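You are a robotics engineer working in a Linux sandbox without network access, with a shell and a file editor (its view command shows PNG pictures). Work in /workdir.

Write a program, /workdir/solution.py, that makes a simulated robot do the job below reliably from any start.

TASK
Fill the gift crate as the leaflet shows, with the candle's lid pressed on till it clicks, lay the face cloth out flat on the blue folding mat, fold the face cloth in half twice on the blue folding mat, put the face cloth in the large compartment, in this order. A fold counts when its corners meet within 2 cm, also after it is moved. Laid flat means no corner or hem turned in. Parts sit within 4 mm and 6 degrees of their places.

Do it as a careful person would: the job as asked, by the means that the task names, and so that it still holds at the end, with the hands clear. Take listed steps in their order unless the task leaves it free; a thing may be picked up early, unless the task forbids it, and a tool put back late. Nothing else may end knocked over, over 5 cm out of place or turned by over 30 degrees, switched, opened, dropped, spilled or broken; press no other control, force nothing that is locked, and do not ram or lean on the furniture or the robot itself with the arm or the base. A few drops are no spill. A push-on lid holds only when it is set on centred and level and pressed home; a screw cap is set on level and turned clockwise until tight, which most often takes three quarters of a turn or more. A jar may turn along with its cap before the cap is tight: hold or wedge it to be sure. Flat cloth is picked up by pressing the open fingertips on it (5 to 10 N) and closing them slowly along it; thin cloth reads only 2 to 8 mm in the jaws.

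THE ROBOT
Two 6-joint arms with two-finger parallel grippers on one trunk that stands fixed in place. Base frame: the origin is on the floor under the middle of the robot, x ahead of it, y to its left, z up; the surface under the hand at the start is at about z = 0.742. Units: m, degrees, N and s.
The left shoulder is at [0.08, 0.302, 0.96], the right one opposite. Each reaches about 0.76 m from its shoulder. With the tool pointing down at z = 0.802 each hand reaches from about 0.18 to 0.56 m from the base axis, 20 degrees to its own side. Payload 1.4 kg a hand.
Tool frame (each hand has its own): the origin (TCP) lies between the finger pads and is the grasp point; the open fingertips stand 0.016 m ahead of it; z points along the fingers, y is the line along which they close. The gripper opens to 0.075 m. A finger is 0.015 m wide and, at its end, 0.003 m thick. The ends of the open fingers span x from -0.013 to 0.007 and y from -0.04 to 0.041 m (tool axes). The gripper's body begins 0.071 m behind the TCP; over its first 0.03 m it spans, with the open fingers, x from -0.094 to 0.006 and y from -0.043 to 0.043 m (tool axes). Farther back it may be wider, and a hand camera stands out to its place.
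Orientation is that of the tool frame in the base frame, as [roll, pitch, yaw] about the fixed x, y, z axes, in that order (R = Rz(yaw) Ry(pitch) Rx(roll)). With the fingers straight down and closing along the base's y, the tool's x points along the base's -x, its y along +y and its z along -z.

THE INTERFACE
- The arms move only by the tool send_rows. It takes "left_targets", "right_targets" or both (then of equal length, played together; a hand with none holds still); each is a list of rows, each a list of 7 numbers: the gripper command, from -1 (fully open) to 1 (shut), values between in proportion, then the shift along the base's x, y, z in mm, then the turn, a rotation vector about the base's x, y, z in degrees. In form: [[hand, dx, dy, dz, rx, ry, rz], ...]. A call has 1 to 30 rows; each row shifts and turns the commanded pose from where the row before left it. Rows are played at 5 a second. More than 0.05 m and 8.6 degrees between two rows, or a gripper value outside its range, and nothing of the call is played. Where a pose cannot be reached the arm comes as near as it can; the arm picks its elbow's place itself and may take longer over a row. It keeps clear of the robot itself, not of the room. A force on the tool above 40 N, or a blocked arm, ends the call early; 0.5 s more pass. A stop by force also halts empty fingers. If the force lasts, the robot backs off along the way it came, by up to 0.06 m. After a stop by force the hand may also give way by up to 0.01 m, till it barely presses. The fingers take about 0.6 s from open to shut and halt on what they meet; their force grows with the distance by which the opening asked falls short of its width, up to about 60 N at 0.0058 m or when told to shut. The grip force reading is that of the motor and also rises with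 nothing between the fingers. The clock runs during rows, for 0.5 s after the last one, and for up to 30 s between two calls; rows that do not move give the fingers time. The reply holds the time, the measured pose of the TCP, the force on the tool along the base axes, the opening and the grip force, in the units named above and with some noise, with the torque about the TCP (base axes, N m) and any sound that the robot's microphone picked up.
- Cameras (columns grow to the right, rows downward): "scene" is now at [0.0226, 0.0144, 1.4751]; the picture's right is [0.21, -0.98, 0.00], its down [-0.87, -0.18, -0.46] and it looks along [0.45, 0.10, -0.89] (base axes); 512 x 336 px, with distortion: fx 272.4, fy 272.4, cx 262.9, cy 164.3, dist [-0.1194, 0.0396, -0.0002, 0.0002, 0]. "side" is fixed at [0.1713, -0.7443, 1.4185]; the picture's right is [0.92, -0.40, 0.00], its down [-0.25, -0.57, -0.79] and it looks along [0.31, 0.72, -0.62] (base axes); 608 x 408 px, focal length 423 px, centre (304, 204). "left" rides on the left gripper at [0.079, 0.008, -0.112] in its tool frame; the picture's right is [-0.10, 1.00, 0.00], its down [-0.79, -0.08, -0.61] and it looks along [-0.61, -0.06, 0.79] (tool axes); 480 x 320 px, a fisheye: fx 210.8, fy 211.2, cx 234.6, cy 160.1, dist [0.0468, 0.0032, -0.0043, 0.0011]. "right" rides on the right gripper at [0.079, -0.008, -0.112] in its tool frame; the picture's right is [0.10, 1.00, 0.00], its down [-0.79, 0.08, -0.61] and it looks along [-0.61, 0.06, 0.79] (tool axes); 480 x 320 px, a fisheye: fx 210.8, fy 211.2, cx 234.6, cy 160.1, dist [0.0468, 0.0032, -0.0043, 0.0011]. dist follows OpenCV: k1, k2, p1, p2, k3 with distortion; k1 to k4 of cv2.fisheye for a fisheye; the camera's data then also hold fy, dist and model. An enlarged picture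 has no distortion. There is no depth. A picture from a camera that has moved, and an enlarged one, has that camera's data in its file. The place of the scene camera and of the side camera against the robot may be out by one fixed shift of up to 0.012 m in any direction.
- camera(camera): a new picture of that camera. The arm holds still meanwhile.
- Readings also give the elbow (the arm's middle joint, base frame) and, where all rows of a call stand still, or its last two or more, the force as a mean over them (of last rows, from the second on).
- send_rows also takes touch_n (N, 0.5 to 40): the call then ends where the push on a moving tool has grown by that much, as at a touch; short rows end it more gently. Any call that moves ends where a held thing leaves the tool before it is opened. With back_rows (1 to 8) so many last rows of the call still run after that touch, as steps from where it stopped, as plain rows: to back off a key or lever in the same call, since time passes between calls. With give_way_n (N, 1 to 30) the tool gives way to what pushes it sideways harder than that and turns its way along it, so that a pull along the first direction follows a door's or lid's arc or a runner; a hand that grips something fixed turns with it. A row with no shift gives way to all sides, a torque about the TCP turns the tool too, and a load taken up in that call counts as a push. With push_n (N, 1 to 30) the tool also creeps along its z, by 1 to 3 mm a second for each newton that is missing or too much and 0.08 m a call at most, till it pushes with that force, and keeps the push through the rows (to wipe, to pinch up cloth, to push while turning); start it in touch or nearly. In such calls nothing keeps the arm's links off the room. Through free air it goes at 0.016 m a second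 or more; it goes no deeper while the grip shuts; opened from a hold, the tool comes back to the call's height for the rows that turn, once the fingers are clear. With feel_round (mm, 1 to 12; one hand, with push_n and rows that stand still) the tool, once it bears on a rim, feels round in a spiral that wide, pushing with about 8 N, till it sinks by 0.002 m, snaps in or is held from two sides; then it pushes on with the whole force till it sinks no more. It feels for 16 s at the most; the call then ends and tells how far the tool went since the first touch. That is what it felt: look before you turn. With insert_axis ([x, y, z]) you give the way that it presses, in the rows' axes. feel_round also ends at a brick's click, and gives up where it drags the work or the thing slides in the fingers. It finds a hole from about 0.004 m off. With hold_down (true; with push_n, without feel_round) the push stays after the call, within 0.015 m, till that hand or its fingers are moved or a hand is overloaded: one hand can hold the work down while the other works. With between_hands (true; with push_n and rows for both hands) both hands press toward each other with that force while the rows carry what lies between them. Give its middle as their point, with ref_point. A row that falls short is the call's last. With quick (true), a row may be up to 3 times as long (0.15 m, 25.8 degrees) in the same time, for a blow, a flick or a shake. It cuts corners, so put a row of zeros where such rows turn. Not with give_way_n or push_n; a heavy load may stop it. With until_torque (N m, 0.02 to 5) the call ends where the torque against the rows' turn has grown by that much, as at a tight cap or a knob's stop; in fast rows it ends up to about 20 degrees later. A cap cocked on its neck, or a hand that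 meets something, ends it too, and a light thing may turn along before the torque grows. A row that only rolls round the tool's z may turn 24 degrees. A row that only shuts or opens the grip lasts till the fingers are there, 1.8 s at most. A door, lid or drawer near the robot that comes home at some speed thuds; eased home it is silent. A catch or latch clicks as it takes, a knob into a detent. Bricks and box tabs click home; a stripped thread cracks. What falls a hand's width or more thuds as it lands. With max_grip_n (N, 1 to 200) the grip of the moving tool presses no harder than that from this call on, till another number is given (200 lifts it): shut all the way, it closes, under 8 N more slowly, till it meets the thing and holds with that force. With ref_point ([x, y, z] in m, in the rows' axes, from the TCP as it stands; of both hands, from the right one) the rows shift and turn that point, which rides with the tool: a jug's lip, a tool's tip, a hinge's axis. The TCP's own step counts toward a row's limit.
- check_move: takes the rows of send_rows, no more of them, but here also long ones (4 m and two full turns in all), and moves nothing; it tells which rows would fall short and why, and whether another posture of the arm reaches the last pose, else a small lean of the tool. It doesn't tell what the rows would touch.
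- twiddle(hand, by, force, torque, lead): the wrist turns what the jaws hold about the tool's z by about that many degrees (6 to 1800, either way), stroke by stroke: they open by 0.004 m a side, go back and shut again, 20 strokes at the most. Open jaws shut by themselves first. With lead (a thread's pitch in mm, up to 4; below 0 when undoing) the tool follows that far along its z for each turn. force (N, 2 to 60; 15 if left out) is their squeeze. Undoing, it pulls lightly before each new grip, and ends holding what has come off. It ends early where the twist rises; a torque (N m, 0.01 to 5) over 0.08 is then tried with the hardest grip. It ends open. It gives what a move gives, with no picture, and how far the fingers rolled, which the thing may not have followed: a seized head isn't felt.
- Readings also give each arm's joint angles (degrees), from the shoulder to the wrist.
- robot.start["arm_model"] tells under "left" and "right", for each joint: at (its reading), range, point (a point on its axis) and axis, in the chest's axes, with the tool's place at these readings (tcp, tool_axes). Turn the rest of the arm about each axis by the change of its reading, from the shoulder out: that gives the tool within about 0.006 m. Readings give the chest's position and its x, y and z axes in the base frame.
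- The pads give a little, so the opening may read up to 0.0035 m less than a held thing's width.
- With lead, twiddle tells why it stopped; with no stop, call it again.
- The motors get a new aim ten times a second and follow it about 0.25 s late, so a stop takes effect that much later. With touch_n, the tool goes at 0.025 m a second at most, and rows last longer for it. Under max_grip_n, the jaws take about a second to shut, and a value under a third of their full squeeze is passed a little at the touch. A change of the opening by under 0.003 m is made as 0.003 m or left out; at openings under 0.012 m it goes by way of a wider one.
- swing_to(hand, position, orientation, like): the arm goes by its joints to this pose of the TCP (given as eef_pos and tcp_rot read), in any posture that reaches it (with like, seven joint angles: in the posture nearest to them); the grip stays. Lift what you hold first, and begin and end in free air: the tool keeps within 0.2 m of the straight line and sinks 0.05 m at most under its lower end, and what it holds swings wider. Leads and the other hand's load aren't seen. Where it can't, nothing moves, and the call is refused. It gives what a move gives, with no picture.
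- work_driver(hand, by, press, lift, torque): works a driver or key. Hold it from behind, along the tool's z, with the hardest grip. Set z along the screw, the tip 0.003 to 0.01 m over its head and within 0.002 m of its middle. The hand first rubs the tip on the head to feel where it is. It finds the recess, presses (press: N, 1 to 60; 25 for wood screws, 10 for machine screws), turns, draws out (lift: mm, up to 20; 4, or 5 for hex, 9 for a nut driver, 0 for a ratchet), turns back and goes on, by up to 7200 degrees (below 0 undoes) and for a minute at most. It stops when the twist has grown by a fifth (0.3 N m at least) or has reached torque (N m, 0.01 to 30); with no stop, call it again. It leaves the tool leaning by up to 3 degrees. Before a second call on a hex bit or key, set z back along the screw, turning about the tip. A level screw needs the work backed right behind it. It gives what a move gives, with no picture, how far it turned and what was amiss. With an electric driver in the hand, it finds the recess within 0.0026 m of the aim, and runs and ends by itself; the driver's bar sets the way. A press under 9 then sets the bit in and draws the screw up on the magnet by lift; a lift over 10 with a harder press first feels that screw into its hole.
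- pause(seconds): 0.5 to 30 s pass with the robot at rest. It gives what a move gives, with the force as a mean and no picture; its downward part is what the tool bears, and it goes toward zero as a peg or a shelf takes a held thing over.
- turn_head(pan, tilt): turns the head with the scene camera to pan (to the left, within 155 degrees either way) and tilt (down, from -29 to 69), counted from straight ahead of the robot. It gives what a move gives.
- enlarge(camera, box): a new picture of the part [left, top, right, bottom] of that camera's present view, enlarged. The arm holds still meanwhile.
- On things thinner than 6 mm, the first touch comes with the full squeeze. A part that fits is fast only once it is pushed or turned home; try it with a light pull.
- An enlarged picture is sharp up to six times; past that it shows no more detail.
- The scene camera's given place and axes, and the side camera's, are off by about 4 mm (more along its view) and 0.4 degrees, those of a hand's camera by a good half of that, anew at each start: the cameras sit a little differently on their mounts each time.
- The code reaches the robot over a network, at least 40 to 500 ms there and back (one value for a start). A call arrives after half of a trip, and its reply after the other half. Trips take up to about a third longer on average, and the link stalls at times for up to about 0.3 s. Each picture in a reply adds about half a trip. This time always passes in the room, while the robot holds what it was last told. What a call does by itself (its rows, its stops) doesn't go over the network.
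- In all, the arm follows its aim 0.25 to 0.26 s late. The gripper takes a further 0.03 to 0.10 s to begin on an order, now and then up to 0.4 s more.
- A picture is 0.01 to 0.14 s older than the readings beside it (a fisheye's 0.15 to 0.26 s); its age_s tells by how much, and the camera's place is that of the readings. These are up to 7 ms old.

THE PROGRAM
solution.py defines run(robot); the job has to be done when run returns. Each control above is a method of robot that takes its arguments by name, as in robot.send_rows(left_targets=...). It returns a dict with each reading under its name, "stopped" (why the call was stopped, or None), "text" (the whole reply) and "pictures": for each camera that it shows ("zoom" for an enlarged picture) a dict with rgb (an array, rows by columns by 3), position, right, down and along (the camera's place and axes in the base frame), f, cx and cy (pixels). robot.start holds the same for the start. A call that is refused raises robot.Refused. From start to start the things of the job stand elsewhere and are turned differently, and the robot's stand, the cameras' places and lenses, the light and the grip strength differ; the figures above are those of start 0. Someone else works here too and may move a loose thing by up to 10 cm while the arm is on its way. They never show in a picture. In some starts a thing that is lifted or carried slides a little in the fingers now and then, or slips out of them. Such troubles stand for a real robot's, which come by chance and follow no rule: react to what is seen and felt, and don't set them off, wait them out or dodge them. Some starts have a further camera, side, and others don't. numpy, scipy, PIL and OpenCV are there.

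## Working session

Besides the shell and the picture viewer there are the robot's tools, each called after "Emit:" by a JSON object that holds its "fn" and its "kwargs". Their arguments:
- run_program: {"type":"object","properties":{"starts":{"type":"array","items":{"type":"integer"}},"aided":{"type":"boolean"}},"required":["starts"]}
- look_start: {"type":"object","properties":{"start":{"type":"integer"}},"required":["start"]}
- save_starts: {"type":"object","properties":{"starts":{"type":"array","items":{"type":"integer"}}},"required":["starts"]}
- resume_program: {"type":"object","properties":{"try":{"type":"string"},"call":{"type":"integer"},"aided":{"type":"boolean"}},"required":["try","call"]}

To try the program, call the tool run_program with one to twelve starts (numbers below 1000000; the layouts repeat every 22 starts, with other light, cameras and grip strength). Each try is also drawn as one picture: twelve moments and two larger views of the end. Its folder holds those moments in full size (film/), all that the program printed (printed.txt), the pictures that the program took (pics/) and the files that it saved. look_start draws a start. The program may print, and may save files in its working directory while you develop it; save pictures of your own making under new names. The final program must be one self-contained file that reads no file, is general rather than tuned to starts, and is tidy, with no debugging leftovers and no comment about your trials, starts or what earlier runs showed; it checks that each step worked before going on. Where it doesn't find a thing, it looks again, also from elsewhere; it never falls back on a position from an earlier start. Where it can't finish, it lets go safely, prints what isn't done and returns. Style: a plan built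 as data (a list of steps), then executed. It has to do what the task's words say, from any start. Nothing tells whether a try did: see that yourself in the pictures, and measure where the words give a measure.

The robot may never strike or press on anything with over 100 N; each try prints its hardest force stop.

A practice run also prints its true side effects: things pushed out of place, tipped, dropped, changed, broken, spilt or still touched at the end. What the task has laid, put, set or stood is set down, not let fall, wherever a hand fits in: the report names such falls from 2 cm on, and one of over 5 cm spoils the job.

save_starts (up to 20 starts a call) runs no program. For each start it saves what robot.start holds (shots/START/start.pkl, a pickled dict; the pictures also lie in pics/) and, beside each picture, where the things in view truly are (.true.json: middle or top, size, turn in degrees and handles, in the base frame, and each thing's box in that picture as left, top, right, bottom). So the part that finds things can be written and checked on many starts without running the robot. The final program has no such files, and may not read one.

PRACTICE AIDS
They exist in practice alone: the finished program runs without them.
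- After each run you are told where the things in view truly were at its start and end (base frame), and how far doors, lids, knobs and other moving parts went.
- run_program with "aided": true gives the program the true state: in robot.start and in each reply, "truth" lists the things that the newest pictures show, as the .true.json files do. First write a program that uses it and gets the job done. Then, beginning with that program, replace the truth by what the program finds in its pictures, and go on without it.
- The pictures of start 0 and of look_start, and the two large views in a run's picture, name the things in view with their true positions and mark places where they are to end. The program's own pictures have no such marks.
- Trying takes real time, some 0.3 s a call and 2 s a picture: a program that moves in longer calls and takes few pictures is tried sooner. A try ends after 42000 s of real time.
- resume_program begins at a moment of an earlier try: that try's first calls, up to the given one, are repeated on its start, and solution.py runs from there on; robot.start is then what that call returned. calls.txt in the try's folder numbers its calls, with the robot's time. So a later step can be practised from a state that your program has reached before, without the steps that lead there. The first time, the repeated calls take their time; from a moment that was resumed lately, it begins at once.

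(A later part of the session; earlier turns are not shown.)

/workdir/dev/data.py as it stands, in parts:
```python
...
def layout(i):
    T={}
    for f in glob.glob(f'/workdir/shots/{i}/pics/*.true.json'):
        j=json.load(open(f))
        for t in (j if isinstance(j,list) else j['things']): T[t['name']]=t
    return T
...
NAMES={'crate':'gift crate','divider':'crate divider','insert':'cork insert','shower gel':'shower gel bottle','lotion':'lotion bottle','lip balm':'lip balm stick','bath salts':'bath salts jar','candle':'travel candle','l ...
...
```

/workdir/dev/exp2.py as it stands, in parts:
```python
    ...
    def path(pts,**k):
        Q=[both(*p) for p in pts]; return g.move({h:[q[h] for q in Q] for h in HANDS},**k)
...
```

```bash
cd /workdir; cat dev/rig.py dev/cl.py dev/x.py dev/last.sh dev/show.py dev/data.py
```

```text
"""dev helpers: load src as one module, record calls, replay them"""
import os
for k in('OMP_NUM_THREADS','OPENBLAS_NUM_THREADS'): os.environ[k]='1'
import glob,sys,types,pickle,time,traceback,numpy as np,cv2
np.set_printoptions(precision=4,suppress=True,linewidth=200)
def load(src='/workdir/src'):
    m=types.ModuleType('sol'); sys.modules['sol']=m
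    for f in sorted(glob.glob(src+'/*.py')): exec(compile(open(f).read(),f,'exec'),m.__dict__)
    return m
def pack(r):
    r=dict(r); r['pictures']={k:{**p,'rgb':cv2.imencode('.png',p['rgb'],[cv2.IMWRITE_PNG_COMPRESSION,1])[1]} for k,p in r['pictures'].items()}; return r
def unpack(r):
    r=dict(r); r['pictures']={k:{**p,'rgb':cv2.imdecode(p['rgb'],1)} for k,p in r['pictures'].items()}; return r
class Rec:
    def __init__(s,robot):
        s.r=robot; s.start=robot.start; s.Refused=robot.Refused; s.n=0; s.clock=s.start.get('clock',0); s.truth={}
        s.f=open('calls.pkl','wb'); s.t=open('log.txt','w'); s.t0=time.time(); s._save('start',{},s.start)
    def _save(s,name,k,r):
        for t in r.get('truth',[]): s.truth[t['name']]=t
        pickle.dump((name,k,{**pack(r),'n':s.n}),s.f); s.f.flush()
    def log(s,*a): print(f'[{s.n} {s.clock:.0f}s]',*a,file=s.t,flush=True)
    def __getattr__(s,name):
        if name.startswith('__'): raise AttributeError(name)
        def f(**k):
            r=getattr(s.r,name)(**k); s.n+=1; s.clock=r.get('clock',s.clock); s._save(name,k,r)
            extra=[l for l in r['text'].split('\n') if not l.startswith(('left_','right_','clock','chest','head','left joints','right joints','taken','stops so far','stopped in')) and 'times; it' not in l]
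            if r['stopped'] or extra: s.log('  !',name,r['stopped'],extra)
            return r
        return f
def calls(d):
    f=open(d+'/calls.pkl','rb'); o=[]
    while True:
        try: o.append(pickle.load(f))
        except Exception: return o
def guarded(fn):
    def run(robot):
        rec=Rec(robot)
        try: fn(rec)
        except Exception: rec.log(traceback.format_exc()); print('EXC',traceback.format_exc()[-200:])
        rec.log('END wall %.0f cpu %.0f'%(time.time()-rec.t0,time.process_time()))
    return run

class Replay:
    """stands in for Rec, answering from a recording"""
    def __init__(s,d):
        s.C=calls(d); s.n=0; s.truth={}; s.start=s._get(); s.Refused=RuntimeError; s.clock=0
    def _get(s):
        r=unpack(s.C[s.n][2])
        for t in r.get('truth',[]): s.truth[t['name']]=t
        return r
    def log(s,*a): pass
    def __getattr__(s,name):
        if name.startswith('__'): raise AttributeError(name)
        def f(**k):
            s.n+=1; assert s.C[s.n][0]==name,(s.n,name,s.C[s.n][0]); return s._get()
        return f
def checkpoint(rec,g,extra,name=None):
    r=g.robot; g.robot=None
    pickle.dump((g,extra,rec.truth,rec.n),open(name or 'state_%d.pkl'%rec.n,'wb')); g.robot=r; rec.log('CHECKPOINT',rec.n)
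def restore(rec):
    """finds the checkpoint whose readings match robot.start"""
    best=None
    for f in glob.glob('/workdir/runs/*/state_*.pkl'):
        d=os.path.dirname(f); n=int(f.split('_')[-1][:-4])
        try: t=[float(l.split()[1]) for l in open(d+'/calls.txt') if l.split()[0]==str(n)][0]
        except Exception: continue
        if d.split('start')[-1]!=os.getcwd().split('start')[-1]: continue
        e=abs(t-rec.start['clock'])
        if best is None or e<best[0]: best=(e,f)
    g,extra,truth,n=pickle.load(open(best[1],'rb')); g.robot=rec; rec.n=n; rec.truth={**truth,**rec.truth}; rec.log('restored',best)
    return g,extra
from rig import *
S=load(); globals().update({k:v for k,v in S.__dict__.items() if not k.startswith('__')})
TIP=np.array([.004,0,.0145])
class Lab:
    def __init__(s,rec):
        s.rec=rec; s.log=rec.log; s.g,s.mat=restore(rec); s.A=s.g.arms
    def see(s,tag,P=None,m=.18):
        s.g.look('scene',s.mat.p if P is None else P,m); return s.say(tag)
    def say(s,tag):
        t=s.rec.truth['face cloth']; c=np.array(t['own_corners'])
        s.log('CLOTH',tag,((c-s.mat.p)*1000).round().astype(int).tolist(),t['top_z'],t['lies_open'],[a.opening for a in s.A.values()]); return c
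    def hand(s,h,tag=None,m=.06):
        s.g.look(h,s.A[h].pose(TIP),m)
        if tag: return s.say(tag)
    def side(s,P,hw=70):
        v=s.g.side; u=np.clip(v.project(np.array(P,float)),[hw,hw*.67],v.size-[hw,hw*.67])
        s.rec.enlarge(camera='side',box=[int(x) for x in(u[0]-hw,u[1]-hw*.67,u[0]+hw,u[1]+hw*.67)])
    def tip(s,h,p,n,lean=0,tilt0=20,zs=(-.005,.03)):
        """jaws close along n; the fingers lean toward n by lean"""
        a=s.A[h]; rad=bearing(p-a.chain.base); hd=rad+wrap(bearing(n)+90-rad,180)
        if abs(n[0])>.8: hd=-90*SIDE[h]+wrap(bearing(n),180)
        for dev in range(0,50,5):
          for tilt in list(range(tilt0,51,5))+list(range(tilt0,-20,-5)):
            R=about(UP,dev*np.sign(wrap(rad-hd)))@about(np.cross(n,UP),lean)@attitude(hd,tilt); P=Pose(p-R@TIP,R); s.last=(dev,tilt)
            if min(a.joints_for(P.raised(z))[1] for z in zs)>2: return P
        raise Failed('reach %s'%p)
    def nip(s,spots,bite=.035,gap=.008,stack=.004,force=8,pin=1.,tilt=20,rows=6,peek=False):
        g=s.g; W=bite+gap; lean=np.degrees(np.arcsin(stack/W))
        T={h:s.tip(h,at_height(E+n*(bite-W/2),MAT_Z+stack/2),n,lean,tilt) for h,(E,n) in spots.items()}
        for h in T: s.A[h].width=W
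        g.move({h:[P.raised(.06),P.raised(.02)] for h,P in T.items()})
        g.move({h:P for h,P in T.items()},speed=.06,rest=2)
        for _ in range(3):
            need={h:force-s.A[h].force[2] for h in T}
            if max(abs(x) for x in need.values())<2.5: break
            g.move({h:s.A[h].aim.raised(-np.clip(need[h]/1800,-.003,.006)) for h in T},rest=2)
        for h in T: a=s.A[h]; s.log(h,'pressed',T[h].R[:,2],((a.pose.p-T[h].p)*1000).round(1),a.force)
        h0=list(T)[0]
        if peek: s.hand(h0)
        end={h:s.A[h].aim.shifted(pin*spots[h][1]*(W/2-stack)) for h in T}
        if peek: g.move({h:s.A[h].aim.toward(end[h],.5) for h in T},rows=rows//2,widths={h:W/2 for h in T}); s.hand(h0); rows-=rows//2
        if g.move(end,rows=rows,widths={h:0 for h in T},rest=1): g.grip({h:0 for h in T})
        for h in T: a=s.A[h]; s.log(h,'shut',a.opening,a.force,'tip in from edge',round(1000*(a.pose(TIP)-spots[h][0])@spots[h][1],1),'z',round(1000*(a.pose(TIP)[2]-MAT_Z),1))
        return s.hand(h0,'nipped')
    def away(s,hs=HANDS):
        s.g.move({h:[s.A[h].aim.raised(.05),Pose([.36,s.mat.p[1]+.3*SIDE[h],.90],attitude(-45*SIDE[h],15))] for h in hs})
    def save(s):
        s.g.call('pause',seconds=.5); checkpoint(s.rec,s.g,s.mat)
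def experiment(fn):
    return guarded(lambda rec:fn(Lab(rec)))
def flat(v): return at_height(v,0)
def carry(b,goal,n2,lean,H=.10,low=.016):
    """goal: tip end points; n2: direction of the fold"""
    P={}
    for h,q in goal.items():
        a=b.A[h]; p=a.pose(TIP); R0=a.aim.R; q=at_height(q,MAT_Z)
        yaw=wrap(bearing(n2)-bearing(R0[:,1]),180)
        for L in range(lean,-30,-5):
            P[h]=[]
            for t,z in((.05,.3*H),(.22,.78*H),(.5,H),(.78,.75*H),(.95,.35*H),(1,low)):
                R=about(np.cross(n2,UP),-L*t)@about(UP,yaw*min(1,2*t))@R0; P[h].append(Pose(p+(q-p)*t+UP*z-R@TIP,R))
            if min(a.joints_for(x)[1] for x in P[h][1:]+[P[h][-1].shifted(.045*n2)])>2: break
        b.log(h,'lean',L)
    b.g.move(P,speed=.14); h0=list(goal)[0]; b.hand(h0,'over',.1)
    for h in goal: b.log(h,'tip',((b.A[h].pose(TIP)-b.mat.p)*1000).round())
    b.g.grip({h:.024 for h in goal}); b.hand(h0,'open',.1)
    b.g.move({h:b.A[h].aim.shifted(.045*n2) for h in goal},speed=.06); b.hand(h0,'out',.1)
def fold1(b,bite=.028,short=.03,lean=50,inset=.02,peek=False,H=.10):
    g=b.g; c=b.say('flat'); far={'left':c[3],'right':c[2]}
    e=unit(flat(c[3]-c[2])); n=np.cross(UP,e)
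    c=b.nip({h:(far[h]-SIDE[h]*e*inset,n) for h in HANDS},bite,tilt=40,peek=peek)
    e=unit(flat(c[0]-c[1])); n2=np.cross(UP,e); near={'left':c[0],'right':c[1]}
    carry(b,{h:near[h]-SIDE[h]*e*inset-short*n2 for h in HANDS},n2,lean,H)
    b.away(); return b.see('fold1')
def fold2(b,h='left',bite=.035,short=.035,lean=50,inset=.05,peek=True,H=.10,**k):
    c=b.say('before2'); A,B=(c[1]+c[2])/2,(c[0]+c[3])/2
    if h=='right': A,B=B,A
    n=unit(flat(B-A)); e=np.cross(n,UP); e*=np.sign(e[0])
    A=A+n*min((c-A)@n)
    b.nip({h:(A+e*inset,n)},bite,stack=.008,tilt=20,peek=peek,**k)
    carry(b,{h:B+e*inset-short*n},n,lean,H,.026)
    b.away([h]); return b.see('fold2')
def stow(b,bite=.04,gap=.015,stack=.016,H=.11,peek=True):
    g=b.g; h='right'; a=b.A[h]; c=b.say('before stow'); t=b.rec.truth['face cloth']; cen=np.array(t['centre']); b.log(t)
    E=np.array([cen[0],c[:,1].mean()-.135,0])
    b.nip({h:(E,EY)},bite,gap,stack,tilt=20,peek=peek)
    p=a.pose(TIP); R=a.aim.R; q=np.array(b.rec.truth['large compartment']['top'])+[0,-.035,0]
    R1=about(EX,10)@attitude(0,5)
    P=lambda x,R:Pose(x-R@TIP,R)
    g.move({h:[P(p+[0,0,.05],R),P(p+[0,-.05,H],R)]},speed=.12); b.hand(h,'lifted',.16)
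    g.move({h:[P(q+[0,.12,H],R1),P(q+[0,.04,.075],R1)]},speed=.12); b.hand(h,'wall',.16)
    g.move({h:[P(q+[0,.008,.04],R1),P(q+[0,0,.012],R1)]},speed=.1); b.hand(h,'down',.16)
    g.grip({h:.04}); g.move({h:[a.aim.shifted([0,-.005,.04]),a.aim.raised(.12),Pose([.26,-.50,.95],attitude(0,10))]})
    return b.see('end',q,.14)
from cl import *
@experiment
def run(b):
    b.g.move({'left':Pose([.26,.50,.95],attitude(0,10)),'right':Pose([.4,-.1,.92],attitude(0,20))})
    stow(b); b.save()
cd /workdir; date; d=$(ls -d runs/* | tail -1); echo $d; grep -v '^ *[~^]' $d/log.txt | cut -c1-170; python3 dev/show.py ${1:-5} ${2:-.7} $(basename $d | sed s/start//)
# show.py rundir out cols scale calls(e.g. 5-20,33)
import sys; sys.path.insert(0,'/workdir/dev')
from rig import *
def sheet(ims,out,cols,w=512,h=340):
    M=np.zeros((h*((len(ims)+cols-1)//cols),w*cols,3),np.uint8)
    for k,(n,im) in enumerate(ims):
        s=min(w/im.shape[1],h/im.shape[0]); im=cv2.resize(im,(int(im.shape[1]*s),int(im.shape[0]*s)),interpolation=cv2.INTER_AREA if s<1 else cv2.INTER_CUBIC)
        cv2.putText(im,str(n),(3,14),0,.5,(255,255,255),3);cv2.putText(im,str(n),(3,14),0,.5,(255,0,0),1)
        M[k//cols*h:k//cols*h+im.shape[0],k%cols*w:k%cols*w+im.shape[1]]=im
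    cv2.imwrite(out,M[...,::-1])
if __name__=='__main__':
    cols=int(sys.argv[1]); sc=float(sys.argv[2]); ims=[]
    for a in sys.argv[3:]:
        d,sel=(a+':1-9999').split(':')[:2]; C=calls('/workdir/runs/'+d.replace('_','_start'))
        for part in sel.split(','):
            x=[int(v) for v in part.split('-')]
            for j,c in enumerate(C):
                i=c[2].get('n',j)
                if x[0]<=i<=x[-1]:
                    for k,p in unpack(c[2])['pictures'].items(): ims.append((f'{d} #{i}',p['rgb']))
    sheet(ims,'/workdir/view/a.png',cols,int(512*sc),int(340*sc)); print(len(ims))
import sys; sys.path.insert(0,'/workdir/dev')
from exp2 import *
import json
def survey(s):
    rec=Replay('/workdir/runs/006_start%d'%s); g,mat=setup(rec); V={}
    for i in range(3,34):
        name,k,r=rec.C[i]
        if r['pictures']:
            V[i]=g.place_camera(k['camera'],View(list(unpack(r)['pictures'].values())[0],g.gains[k['camera']])); V[i].cam=k['camera']
    return g,mat,V,rec.truth
def layout(i):
    T={}
    for f in glob.glob(f'/workdir/shots/{i}/pics/*.true.json'):
        j=json.load(open(f))
        for t in (j if isinstance(j,list) else j['things']): T[t['name']]=t
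    return T
def rect(v,O,U,V,ur,vr,s,step=10):
    u,w=np.meshgrid(np.arange(ur[0]*s,ur[1]*s)/s,np.arange(vr[0]*s,vr[1]*s)/s)
    px=v.project(O+u[...,None]*U/1000+w[...,None]*V/1000).astype(np.float32)
    im=(np.clip(cv2.remap(v.rgb,px[...,0],px[...,1],cv2.INTER_CUBIC),0,1)*255).astype(np.uint8)
    for x in range(ur[0],ur[1]):
        if x%step==0:
            cv2.putText(im,str(x),(int((x-ur[0])*s)-8,10),0,.35,(255,0,0))
            for y in range(vr[0],vr[1]):
                if y%step==0: cv2.drawMarker(im,(int((x-ur[0])*s),int((y-vr[0])*s)),(255,0,0),0,5); cv2.putText(im,str(y),(0,int((y-vr[0])*s)+3),0,.35,(255,0,0))
    return im
def save(rows,f='/workdir/view/a.png'):
    R=[]
    for r in rows:
        h=max(i.shape[0] for i in r); R.append(np.hstack([np.pad(i,((0,h-i.shape[0]),(0,4),(0,0))) for i in r]))
    w=max(i.shape[1] for i in R); cv2.imwrite(f,np.vstack([np.pad(i,((0,4),(0,w-i.shape[1]),(0,0))) for i in R])[...,::-1])
NAMES={'crate':'gift crate','divider':'crate divider','insert':'cork insert','shower gel':'shower gel bottle','lotion':'lotion bottle','lip balm':'lip balm stick','bath salts':'bath salts jar','candle':'travel candle','lid':'candle lid'}
def true_pose(T,n):
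    t=T[NAMES[n]]; return level(at_height(t['centre'],t['foot_top_z'][0]),t['yaw']+90*(n=='crate'))
def overlay(v,part,pose,others=(),im=None):
    if im is None: im=(np.clip(v.rgb,0,1)*255).astype(np.uint8).copy()
    others=[o for o in others if o is not part and o.pose is not None]
    p,_=part.edges(pose,v.pose.p,others); u=v.project(p); u=u[v.contains(u,4)&~v.lookup(v.fingers,u)]
    sl,gaps=edge_profiles(v,part,pose,others,np.zeros((6,6)))
    if sl is None: return im
    for (x,y),g in zip(u,gaps[:,gaps.shape[1]//2]): cv2.circle(im,(int(x*8+.5),int(y*8+.5)),6,(0,255,255) if abs(g)<1.3 else (255,0,0),-1,cv2.LINE_AA,3)
    return im
```

```bash
cd /workdir; cat dev/exp2.py dev/exp1.py; cat solution.py
```

```text
from rig import *
S=load(); globals().update({k:v for k,v in S.__dict__.items() if not k.startswith('__')})
def park(h): return Pose([.26,.50*SIDE[h],.95],attitude(0,10))
def setup(rec,survey=True):
    g=Rig(rec); log=rec.log; T=rec.truth
    g.move({h:park(h) for h in HANDS})
    v=g.turn_head(0,54)
    zone=np.array([[x,y,TABLE_Z] for x in np.arange(.3,.8,.02) for y in np.arange(-.55,.55,.02)])
    g.balance('scene',v,zone); free=zone[v.lookup(shrink(v.mask('table'),5),v.project(zone))]
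    m=rough_mat(v)
    z=g.look('scene',m([[a*.18,b*.19,0] for a in(-1,1) for b in(-1,1)]))
    cam=locate_camera(z,m,.015,1.5)
    mat=level(T['blue folding mat']['top']); g.head_seat=z.reported.inv()@mat@m.inv()@cam
    if survey:
        for y in(.38,0,-.38): g.look('scene',mat([[.12,y+.2,0],[.12,y-.2,0],[.36,y,0.03],[-.15,y,0]]))
        for n in T:
            if n.split()[-1] in('bottle','stick','jar','candle','lid'): g.look('scene',T[n]['centre'],.06)
            if n.split()[-1] in('insert','divider'): g.look('scene',T[n]['centre'],.11)
        g.look('scene',mat([[a*.15,-.295+b*.12,0.02] for a in(-1,1) for b in(-1,1)]))
    for i,(dx,dy,up,hd,tilt) in enumerate(((-.02,.16,.14,40,10),(.06,.16,.08,0,25),(.11,.16,.10,35,35),(0,.15,.08,95,15),(-.09,.15,.07,40,25))):
        P={}
        for h in HANDS:
            P[h]=Pose(mat([dx,dy*SIDE[h],up]),attitude(-hd*SIDE[h],tilt))
            P[h].p[2]=max(P[h].p[2],.86)
            for _ in range(20):
                if g.arms[h].joints_for(P[h])[1]<3: P[h]=P[h].shifted(-.01*EX)
        g.move(P,rest=2)
        for h in HANDS:
            a=g.arms[h]; v=g.look(h)
            if i==0: g.balance(h,v,free)
            c=locate_camera(v,mat)
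            if c is None: log('no fix',h); continue
            log(h,'innov',(v.pose@a.mount.inv()).twist_to(c@a.mount.inv())*np.repeat([1000,57.3],3)); a.learn(v.reading,c)
            if i==0: g.look(h,a.pose([[0,.045,.02],[0,-.045,.02],[0,.045,-.02],[0,-.045,-.02]]),.005)
    return g,mat
TIP=np.array([.004,0,.0145])
def tipdown(a,p,heading,tilt0=20,zs=(-.005,.05)):
    rad=bearing(p-a.chain.base); best=None
    for hd in heading+np.array([0,10,20,30,40,50,60])*np.sign(wrap(rad-heading)):
      for tilt in range(tilt0,46 if p[2]<.8 else 75,5):
        R=attitude(hd,tilt); P=Pose(p-R@TIP,R)
        if min(a.joints_for(P.raised(z))[1] for z in zs)>2: return P
    raise Failed('reach %s'%p)
def pinch(g,rec,targets,width=.04,force=8):
    for h in targets: g.arms[h].width=width
    g.move({h:[P.raised(.06),P.raised(.02)] for h,P in targets.items()})
    g.move({h:P.raised(0) for h,P in targets.items()},speed=.06,rest=2)
    for _ in range(3):
        need={h:force-g.arms[h].force[2] for h in targets}
        if max(abs(x) for x in need.values())<2.5: break
        g.move({h:g.arms[h].aim.raised(-np.clip(need[h]/2200,-.003,.004)) for h in targets},rest=2)
    for h in targets: a=g.arms[h]; rec.log(h,'pressed',((a.pose.p-targets[h].p)*1000).round(1),a.force)
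    rows=[[float(x),0,0,.01*(-1)**i,0,0,0] for i,x in enumerate(np.r_[np.linspace(1-2*width/.075,1,7)[1:],1,1])]
    g.call('send_rows',**{h+'_targets':rows for h in targets})
    for h in targets: a=g.arms[h]; a.width=0; rec.log(h,'shut',a.opening,a.force)
    h=list(targets)[0]; g.look(h,g.arms[h].pose(TIP),.06)
def side(rec,P,hw=70):
    v=View(rec.start['pictures']['side']); u=v.project(np.array(P,float)); u=np.clip(u,[hw,hw*.67],v.size-[hw,hw*.67])
    rec.enlarge(camera='side',box=[int(x) for x in(u[0]-hw,u[1]-hw*.67,u[0]+hw,u[1]+hw*.67)])
VAR={2:(.04,.015),6:(.04,.03),15:(.03,.01),20:(.03,.02),18:(.05,.02),4:(.025,.018),12:(.04,.008),7:(.04,.022)}
@guarded
def run(rec):
    W,IN=VAR[int(os.getcwd().split('start')[-1])%22]
    g,mat=setup(rec); log=rec.log; L,R=g.arms['left'],g.arms['right']; x,y=mat.p[:2]; A=g.arms
    def see(tag,P=None,m=.2):
        P=mat.p if P is None else P
        g.look('scene',P,m); t=rec.truth['face cloth']; log('CLOTH',tag,((np.array(t['own_corners'])-mat.p)*1000).round().astype(int).tolist(),t['top_z'],t['lies_open'],L.opening,R.opening); return np.array(t['own_corners'])
    def clear(hs=HANDS,w=.03):
        g.grip({h:w for h in hs}); g.move({h:A[h].aim.raised(.03) for h in hs},speed=.1); g.move({h:[A[h].aim.raised(.05),Pose([.36,y+.3*SIDE[h],.90],attitude(-45*SIDE[h],15))] for h in hs})
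    c=see('start',rec.truth['face cloth']['centre'],.16); cen=np.array(rec.truth['face cloth']['centre'])
    g.move({'right':park('right')})
    d=unit(at_height(cen-c[2],0)); P=tipdown(L,at_height(c[2]+IN*1.4*d,MAT_Z),wrap(bearing(d)+90+30,180)-30)
    pinch(g,rec,{'left':P},W)
    Q=tipdown(L,mat([-.02,.0,.03]),-30); Q2=tipdown(L,mat([.04,-.13,.012]),-30)
    g.move({'left':[P.raised(.025),Q,Q2]},speed=.15); clear(['left']); c=see('dragged')
    cen=np.array(rec.truth['face cloth']['centre'])
    def edge(cl,cr,cen):
        e=unit(at_height(cl-cr,0)); n=np.cross(UP,e); n*=np.sign(n@(cen-cr))
        return {'left':tipdown(L,at_height(cl-.015*e+IN*n,MAT_Z),bearing(-e),25),'right':tipdown(R,at_height(cr+.015*e+IN*n,MAT_Z),bearing(e),25)}
    pinch(g,rec,edge(c[3],c[2],cen),W)
    both=lambda dx,z,w:{h:tipdown(A[h],mat([dx,SIDE[h]*w/2,z]),-SIDE[h]*90,25,(0,)) for h in HANDS}
    def path(pts,**k):
        Q=[both(*p) for p in pts]; return g.move({h:[q[h] for q in Q] for h in HANDS},**k)
    g.move({h:A[h].aim.raised(.05) for h in HANDS})
    path([(-.10,.29,.225)],rest=2);see('hang',[x-.1,y,.88]); log(L.force,R.force)
    path([(-.15,.28,.225),(-.13,.22,.225),(-.02,.09,.225),(.07,.025,.225),(.10,.008,.225)],speed=.13); see('laid'); clear(); c=see('flat')
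    cen=c.mean(0)
    E=edge(c[3],c[2],cen); pinch(g,rec,E,W)
    F=edge(c[0],c[1],cen)
    arc=lambda a,b,H:[a.toward(b,s).raised(z*H) for s,z in((.04,.3),(.2,.75),(.5,1),(.8,.65),(.97,.25))]+[b.raised(.012)]
    g.move({h:arc(E[h],F[h],.10) for h in HANDS},speed=.12); see('over'); g.look('left'); clear(); c=see('fold1')
    a,b=(c[1]+c[2])/2,(c[0]+c[3])/2; e=unit(at_height(b-a,0)); n=np.cross(e,UP)
    P=tipdown(L,at_height(b+.063*n-IN*e,MAT_Z),bearing(n)); Q=tipdown(L,at_height(a+.063*n+IN*e,MAT_Z+.006),bearing(n))
    pinch(g,rec,{'left':P},W); g.move({'left':arc(P,Q,.10)},speed=.12); see('over2'); g.look('left'); clear(['left']); c=see('fold2')
    P=tipdown(R,at_height(c.mean(0)+.06*n+(IN+.003)*e,MAT_Z),bearing(n))
    pinch(g,rec,{'right':P},W+.01)
    t=lambda dy,z:tipdown(R,mat([-.035,-.295+dy,z]),0)
    g.move({'right':[P.shifted([0,.02,.06]),P.shifted([0,.04,.19]),t(.06,.19)]},speed=.12); see('carry',mat([0,-.25,.05]))
    g.move({'right':[t(.055,.12),t(0,.05),t(-.045,.022)]},speed=.1); g.look('right'); g.grip({'right':.03}); g.move({'right':[R.aim.raised(.1),park('right')]}); see('end',mat([0,-.295,0]),.15)
from rig import *
S=load(); globals().update({k:v for k,v in S.__dict__.items() if not k.startswith('__')})
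def park(h): return Pose([.22,.55*SIDE[h],.98],attitude(45*SIDE[h],10))
def setup(rec,hands=HANDS):
    g=Rig(rec); log=rec.log
    g.move({h:park(h) for h in HANDS})
    v=g.turn_head(0,54); m=rough_mat(v)
    z=g.look('scene',m([[a*.18,b*.19,0] for a in(-1,1) for b in(-1,1)]))
    cam=locate_camera(z,m,.015,1.5)
    seen=z.reported@cam.inv()@m
    mat=level(at_height(z.on_plane(z.project(seen.p),MAT_Z),MAT_Z),seen.yaw)
    g.head_seat=z.reported.inv()@mat@m.inv()@cam
    log('mat',mat.p,mat.yaw,rec.truth['blue folding mat']['top'])
    tm=level(rec.truth['blue folding mat']['top']); g.head_seat=z.reported.inv()@tm@m.inv()@cam; mat=tm
    for h in hands:
        a=g.arms[h]; s=SIDE[h]; b=bearing(mat.p-a.chain.base); d=direction(b)
        for back,up,tilt,turn in((.08,.15,15,0),(.06,.13,15,45),(.06,.13,15,-45),(-.03,.16,40,0)):
            P=Pose(mat.p-back*d+up*UP,attitude(b,tilt,turn))
            while a.joints_for(P)[1]<3: P=P.shifted(-.01*d)
            g.move({h:P},rest=1); v=g.look(h); c=locate_camera(v,mat)
            if c is None: log('no fix'); continue
            log(h,'innov',(v.pose@a.mount.inv()).twist_to(c@a.mount.inv())*np.repeat([1000,57.3],3)); a.learn(v.reading,c)
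        if len(hands)>1: g.move({h:park(h)})
    return g,mat
def side(rec,P,hw=70):
    v=View(rec.start['pictures']['side']); u=v.project(np.array(P,float)); u=np.clip(u,[hw,hw*.67],v.size-[hw,hw*.67])
    rec.enlarge(camera='side',box=[int(x) for x in(u[0]-hw,u[1]-hw*.67,u[0]+hw,u[1]+hw*.67)])
def geometry(rec):
    g,mat=setup(rec,['right']); a=g.arms['right']; log=rec.log; T=rec.truth; h='right'
    def st(tag):
        q=a.chain.inverse(a.reading)[0]; qc=a.chain.inverse(a.command)[0]
        log(tag,'q',np.degrees(q).round(2),'cmd-q',np.degrees(qc-q).round(2),'p',a.pose.p,'F',a.force,g.reply[h+'_wrist_torque'],a.opening)
    tips=lambda:a.pose([[0,.045,.02],[0,-.045,.02],[0,.045,-.02],[0,-.045,-.02]])
    g.look(h,tips(),.005)
    ins=np.array(T['cork insert']['centre']); cr=np.array(T['gift crate']['centre'])
    g.look('scene',ins,.11)
    for dx,dy in((.1,.08),(.1,-.08),(-.1,.08),(-.1,-.08)): g.look('scene',cr+[dx,dy,0],.075)
    g.look('scene',T['crate divider']['centre'],.11)
    g.move({h:Pose(ins+[-.045,0,.10],attitude(0,25))},rest=1); g.look(h); g.look(h,[ins+[0,.1,0],ins-[0,.1,0]],.03)
    g.move({h:Pose(cr+[.11,0,.08],attitude(0,5))},rest=1); g.look(h)
    for s in(1,-1): g.look(h,cr+[.065,.093*s,0],.03)
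    P=Pose([.40,-.0,.95],attitude(90,80,90)); log(a.joints_for(P)[1])
    g.move({h:[Pose([.42,-.1,.95],attitude(40,30)),P]},rest=1); g.look('scene',P([0,0,-.04]),.085);g.grip({h:0}); g.look('scene',P([0,0,-.04]),.085)
    P=Pose([.40,-.0,.95],attitude(90,80,-55)); log(a.joints_for(P)[1])
    g.move({h:P},rest=1); g.look('scene',P([0,0,-.04]),.085)
    P=Pose([.40,-.0,.95],attitude(90,80,35)); a.width=.04
    g.move({h:P},rest=1); g.look('scene',P([0,0,-.04]),.085)
    P=Pose([.40,-.0,.95],attitude(90,80,-35))
    g.move({h:P},rest=1); g.look('scene',P([0,0,-.04]),.085)
    a.width=0
    P=Pose(mat.p+[-.03,-.08,.06],attitude(45,15)); g.move({h:[P.raised(.05),P]}); st('arrive'); g.look(h,tips(),.005)
    for i in range(3): g.call('pause',seconds=.5); st('pause')
    q0=a.chain.inverse(a.command)[0]
    for d in(.5,1,1.3,1.5,1.7,1.4,1.1,.8,.5,.2,-.1,-.4,-.6,0,.3,.6,1):
        g.play({h:[a.chain.forward(q0+np.radians(d))]}); st('step %.1f'%d)
    for tilt in(0,35):
        P=Pose(mat.p+[-.05,-.1,.016],attitude(45,tilt)); g.move({h:P.raised(.04)})
        for d in(12,6,2,-2,-6,-10,-15,-20,-10,0,10):
            g.move({h:P.raised(d/1000)},speed=.06,rest=2); st('tilt %d z %d'%(tilt,d))
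    g.move({h:P.raised(.02)},rest=2);st('pre'); keep=a.command
    log(g.move({h:P.raised(-.02)},speed=.05,touch_n=4)); st('touch')
    g.play({h:[]},3); st('still'); g.move({h:P.raised(.02)},rest=2); st('back')
    g.move({h:P.raised(.003)},rest=2); st('near')
    log(g.play({h:[]},10,push_n=10)); st('push');g.play({h:[]},3); st('still'); g.move({h:P.raised(.02)},rest=2); st('back')
def pinch(g,rec,targets,width=.04,press=.007):
    for h in targets: g.arms[h].width=width
    g.move({h:[P.raised(.10),P.raised(.02)] for h,P in targets.items()})
    g.move({h:P.raised(-press) for h,P in targets.items()},speed=.06,rest=2)
    for h in targets: a=g.arms[h]; rec.log(h,'pressed',(a.pose.p-targets[h].p)*1000,a.force); g.look(h)
    rows=[[float(x),0,0,0,0,0,0] for x in np.linspace(1-2*width/.075,1,6)[1:]]
    g.call('send_rows',**{h+'_targets':rows for h in targets})
    for h in targets: a=g.arms[h]; a.width=0; rec.log(h,'shut',a.opening,a.force); g.look(h)
def tipdown(a,p,heading,tilt0=10):
    for tilt in range(tilt0,55,5):
        R=attitude(heading,tilt); tip=np.array([.007 if tilt>3 else -.003,0,.016]); P=Pose(p-R@tip,R)
        if min(a.joints_for(P.raised(z))[1] for z in(-.01,.1))>3: return P
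    raise Failed('reach')
def cloth(rec):
    g,mat=setup(rec); log=rec.log; L,R=g.arms['left'],g.arms['right']
    def see(P=None,m=.25):
        P=mat.p if P is None else P
        g.look('scene',P,m); side(rec,P,110); t=rec.truth['face cloth']; log('cloth',t['own_corners'],t['top_z'],t['lies_open'],L.opening,R.opening); return np.array(t['own_corners'])
    c=see(rec.truth['face cloth']['centre'],.16)
    cen=np.array(rec.truth['face cloth']['centre'])
    p=c[3]+.02*unit(cen-c[3]); P=tipdown(L,at_height(p,TABLE_Z),0)
    pinch(g,rec,{'left':P})
    Q=Pose(mat.p+[-.02,.12,.06],attitude(-20,20)); g.move({'left':[P.raised(.04),Q]},speed=.15); c=see(); g.look('left')
    cen=np.array(rec.truth['face cloth']['centre'])
    p=c[2]+.02*unit(cen-c[2]); P=tipdown(R,at_height(p,MAT_Z),45)
    pinch(g,rec,{'right':P})
    x,y=mat.p[:2]
    both=lambda x,z,w,t=25:{h:Pose([x,y+SIDE[h]*w/2,z],attitude(-SIDE[h]*35,t)) for h in HANDS}
    g.move({h:g.arms[h].aim.raised(.15) for h in HANDS}); see()
    g.move(both(x-.02,1.05,.2,40));see([x,y,.9]); 
    for w in(.23,.25):
        g.move(both(x-.02,1.05,w,40),rest=2);see([x,y,.9]); log(L.force,R.force)
    g.move(both(x+.08,1.03,.24,50));see([x,y,.9]); 
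    g.move(both(x-.02,.86,.24,30),speed=.12);see(); 
    g.move(both(x-.13,.765,.24,20),speed=.12);see(); 
    g.grip({h:.04 for h in HANDS}); g.move({h:[g.arms[h].aim.raised(.12),park(h)] for h in HANDS}); see(m=.18)
@guarded
def run(rec):
    (geometry if abs(rec.truth['cork insert']['centre'][0]-.632)<.001 else cloth)(rec)
import sys; sys.path.insert(0,'/workdir/dev')
from x import run
```

View /workdir/start0/pics/000_scene.png

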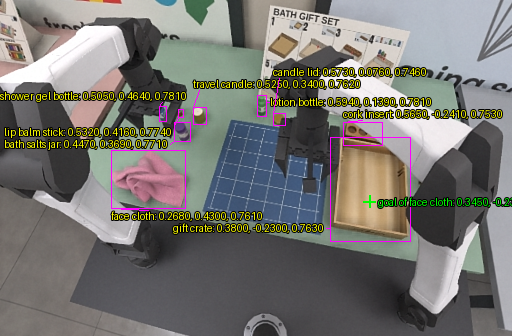

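View /workdir/start0/pics/000_side.png

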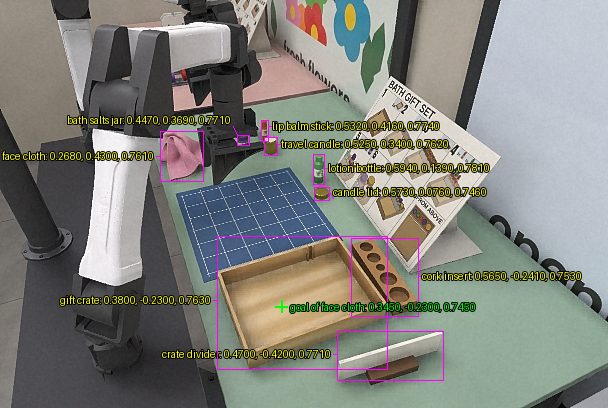

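```bash
cd /workdir; cat dev/lay.py; python3 - <<'E'
import sys; sys.path.insert(0,'dev')
from data import *
for i in range(22):
    T=layout(i)
    s='%2d mat %.2f,%.3f '%(i,*T['blue folding mat']['top'][:2])
    for n in NAMES:
        if n=='crate': continue
        t=T.get(NAMES[n])
        if t is None: s+=n[:3]+' ? '; continue
        s+='%s %.2f,%.2f'%(n[:3],*t['centre'][:2])+(',%d '%t['yaw'] if n in('divider','insert') else ' ')
    print(s)
print(list(layout(0)))
for k,v in layout(0).items(): print(v)
E
```

```text
import json,glob,pickle,numpy as np
from PIL import Image
for s in range(40):
    th={}
    for f in glob.glob(f'shots/{s}/pics/*.true.json'):
        for t in json.load(open(f))['things']: th[t['name']]=t
    st=pickle.load(open(f'shots/{s}/start.pkl','rb'))
    if s<24:
        print('== start',s,st['left_eef_pos'],st['right_eef_pos'],st['chest position'],st['head pan, tilt'],list(st['pictures']))
        print('   ','; '.join(f"{n.split()[0][:5]+n.split()[-1][:3]} {t.get('centre',t.get('top'))} {t.get('yaw','')}" for n,t in sorted(th.items())))
ims=[Image.open(f'shots/{s}/pics/000_scene.png') for s in range(24)]
for k in range(2):
    M=Image.new('RGB',(512*3,336*4))
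    for i in range(12): M.paste(ims[k*12+i],((i%3)*512,(i//3)*336))
    M.save(f'view/scenes{k}.png')
 0 mat 0.38,0.065 div 0.47,-0.42,-6 ins 0.56,-0.24,-93 sho 0.51,0.46 lot 0.59,0.14 lip 0.53,0.42 bat 0.45,0.37 can 0.53,0.34 lid 0.57,0.08 
 1 mat 0.48,-0.085 div 0.52,-0.56,-19 ins 0.73,-0.47,-21 sho 0.67,0.19 lot 0.61,0.20 lip 0.59,0.28 bat 0.76,0.17 can 0.69,-0.05 lid 0.55,0.37 
 2 mat 0.48,0.065 div 0.45,-0.42,16 ins 0.76,-0.24,-32 sho 0.68,0.18 lot 0.54,0.35 lip 0.56,0.41 bat 0.70,0.36 can 0.64,0.47 lid 0.50,0.48 
 3 mat 0.43,0.115 div 0.36,-0.34,7 ins 0.63,-0.24,-86 sho 0.53,0.55 lot 0.65,0.19 lip 0.66,0.05 bat 0.47,0.55 can 0.49,0.37 lid 0.64,0.48 
 4 mat 0.43,0.115 div 0.41,-0.34,13 ins 0.64,-0.29,92 sho 0.64,0.19 lot 0.69,0.45 lip 0.51,0.58 bat 0.64,0.27 can 0.49,0.37 lid 0.65,0.39 
 5 mat 0.38,-0.085 div 0.43,-0.56,18 ins 0.65,-0.48,31 sho 0.52,0.18 lot 0.53,0.25 lip 0.53,0.12 bat 0.59,0.14 can 0.46,0.13 lid 0.45,0.23 
 6 mat 0.48,0.065 div 0.49,-0.41,-17 ins 0.77,-0.21,-171 sho 0.64,0.30 lot 0.72,0.44 lip 0.53,0.37 bat 0.70,0.18 can 0.56,0.29 lid 0.70,0.28 
 7 mat 0.48,-0.035 div 0.47,-0.52,16 ins 0.72,-0.44,-53 sho 0.66,0.30 lot 0.58,0.41 lip 0.57,0.26 bat 0.60,0.21 can 0.70,0.03 lid 0.53,0.20 
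 8 mat 0.43,0.065 div 0.36,-0.40,-17 ins 0.62,-0.04,-89 sho 0.52,0.39 lot 0.43,0.50 lip 0.63,0.28 bat 0.50,0.30 can 0.33,0.51 lid 0.57,0.30 
 9 mat 0.48,0.015 div 0.44,-0.43,5 ins 0.75,-0.38,-156 sho 0.57,0.20 lot 0.66,0.24 lip 0.51,0.27 bat 0.59,0.32 can 0.42,0.47 lid 0.69,0.12 
10 mat 0.48,-0.035 div 0.47,-0.51,-11 ins 0.76,-0.34,-124 sho 0.69,0.08 lot 0.60,0.29 lip 0.69,-0.01 bat 0.58,0.39 can 0.54,0.18 lid 0.66,0.28 
11 mat 0.38,0.115 div 0.39,-0.35,-16 ins 0.61,-0.30,-108 sho 0.42,0.38 lot 0.52,0.44 lip 0.63,0.15 bat 0.55,0.37 can 0.61,0.09 lid 0.39,0.58 
12 mat 0.43,-0.035 div 0.45,-0.52,-8 ins 0.69,-0.34,105 sho 0.44,0.38 lot 0.64,0.15 lip 0.51,0.22 bat 0.55,0.25 can 0.62,0.38 lid 0.58,0.18 
13 mat 0.53,-0.085 div 0.52,-0.56,-5 ins 0.79,-0.47,-167 sho 0.52,0.39 lot 0.71,0.28 lip 0.70,0.21 bat 0.66,0.13 can 0.59,0.28 lid 0.72,-0.08 
14 mat 0.43,-0.035 div 0.39,-0.52,2 ins 0.67,-0.36,-127 sho 0.51,0.29 lot 0.40,0.39 lip 0.63,0.01 bat 0.48,0.39 can 0.63,0.37 lid 0.64,0.21 
15 mat 0.43,0.065 div 0.37,-0.40,25 ins 0.62,-0.27,-85 sho 0.65,0.18 lot 0.71,0.24 lip 0.69,0.37 bat 0.47,0.45 can 0.50,0.29 lid 0.59,0.34 
16 mat 0.48,-0.085 div 0.44,-0.54,16 ins 0.72,-0.48,91 sho 0.63,0.22 lot 0.69,0.04 lip 0.57,0.14 bat 0.55,0.22 can 0.67,0.10 lid 0.72,0.22 
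17 mat 0.43,0.115 div 0.35,-0.37,-34 ins 0.62,-0.17,-92 sho 0.67,0.47 lot 0.62,0.45 lip 0.63,0.05 bat 0.49,0.51 can 0.49,0.36 lid 0.61,0.35 
18 mat 0.43,0.065 div 0.38,-0.43,18 ins 0.62,-0.23,-86 sho 0.68,0.31 lot 0.71,0.39 lip 0.47,0.32 bat 0.52,0.42 can 0.62,0.12 lid 0.61,0.43 
19 mat 0.48,-0.035 div 0.46,-0.49,-16 ins 0.68,-0.20,92 sho 0.43,0.37 lot 0.53,0.22 lip 0.69,0.07 bat 0.59,0.20 can 0.68,0.23 lid 0.78,0.23 
20 mat 0.43,0.115 div 0.39,-0.37,-21 ins 0.62,-0.14,-93 sho 0.52,0.36 lot 0.57,0.48 lip 0.75,0.43 bat 0.48,0.45 can 0.62,0.31 lid 0.61,0.42 
21 mat 0.48,-0.035 div 0.47,-0.49,-22 ins 0.76,-0.40,-78 sho 0.55,0.34 lot 0.51,0.18 lip 0.54,0.28 bat 0.66,-0.02 can 0.61,0.42 lid 0.62,0.21 
['crate divider', 'cork insert', 'shower gel bottle', 'lotion bottle', 'lip balm stick', 'bath salts jar', 'travel candle', 'candle lid', 'face cloth', 'blue folding mat', 'large compartment', 'gift crate']
{'name': 'crate divider', 'centre': [0.47, -0.42, 0.771], 'size': [0.19, 0.006, 0.052], 'yaw': -6.0, 'tilt': 0, 'foot_top_z': [0.745, 0.797], 'box': [-19, 154, 24, 208]}
{'name': 'cork insert', 'centre': [0.565, -0.241, 0.753], 'size': [0.189, 0.052, 0.026], 'yaw': -93.0, 'tilt': 0, 'foot_top_z': [0.74, 0.766], 'box': [27, 181, 79, 209]}
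{'name': 'shower gel bottle', 'centre': [0.505, 0.464, 0.781], 'size': [0.028, 0.028, 0.082], 'yaw': 76.0, 'tilt': 0, 'foot_top_z': [0.74, 0.822], 'box': [299, 136, 314, 153]}
{'name': 'lotion bottle', 'centre': [0.594, 0.139, 0.781], 'size': [0.028, 0.028, 0.082], 'yaw': 96.0, 'tilt': 0, 'foot_top_z': [0.74, 0.822]}
{'name': 'lip balm stick', 'centre': [0.532, 0.416, 0.774], 'size': [0.018, 0.018, 0.068], 'yaw': -127.0, 'tilt': 0, 'foot_top_z': [0.74, 0.808], 'box': [273, 152, 289, 181]}
{'name': 'bath salts jar', 'centre': [0.447, 0.369, 0.771], 'size': [0.034, 0.034, 0.062], 'yaw': -123.0, 'tilt': 0, 'foot_top_z': [0.74, 0.802], 'box': [243, 115, 268, 152]}
{'name': 'travel candle', 'centre': [0.525, 0.34, 0.762], 'size': [0.038, 0.038, 0.044], 'yaw': -117.0, 'tilt': 0, 'foot_top_z': [0.74, 0.784], 'box': [232, 150, 252, 177]}
{'name': 'candle lid', 'centre': [0.573, 0.076, 0.746], 'size': [0.039, 0.039, 0.013], 'yaw': -23.0, 'tilt': 0, 'foot_top_z': [0.74, 0.753], 'box': [128, 179, 140, 191]}
{'name': 'face cloth', 'centre': [0.268, 0.43, 0.761], 'corners': [[0.25, 0.533, 0.755], [0.213, 0.299, 0.743], [0.3, 0.314, 0.766], [0.375, 0.462, 0.745]], 'top_z': 0.798, 'own_corners': [[0.309, 0.496, 0.746], [0.219, 0.451, 0.743], [0.213, 0.299, 0.743], [0.375, 0.462, 0.745]], 'lies_open': 0.34, 'box': [177, -26, 369, 89]}
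{'name': 'blue folding mat', 'top': [0.38, 0.065, 0.742], 'size': [0.34, 0.33], 'yaw': -90.0}
{'name': 'large compartment', 'top': [0.345, -0.23, 0.745], 'size': [0.186, 0.186], 'yaw': -90.0}
{'name': 'gift crate', 'centre': [0.38, -0.23, 0.763], 'size': [0.204, 0.274, 0.046], 'yaw': -90.0, 'tilt': 0, 'foot_top_z': [0.74, 0.786], 'box': [-18, 69, 75, 199]}
```

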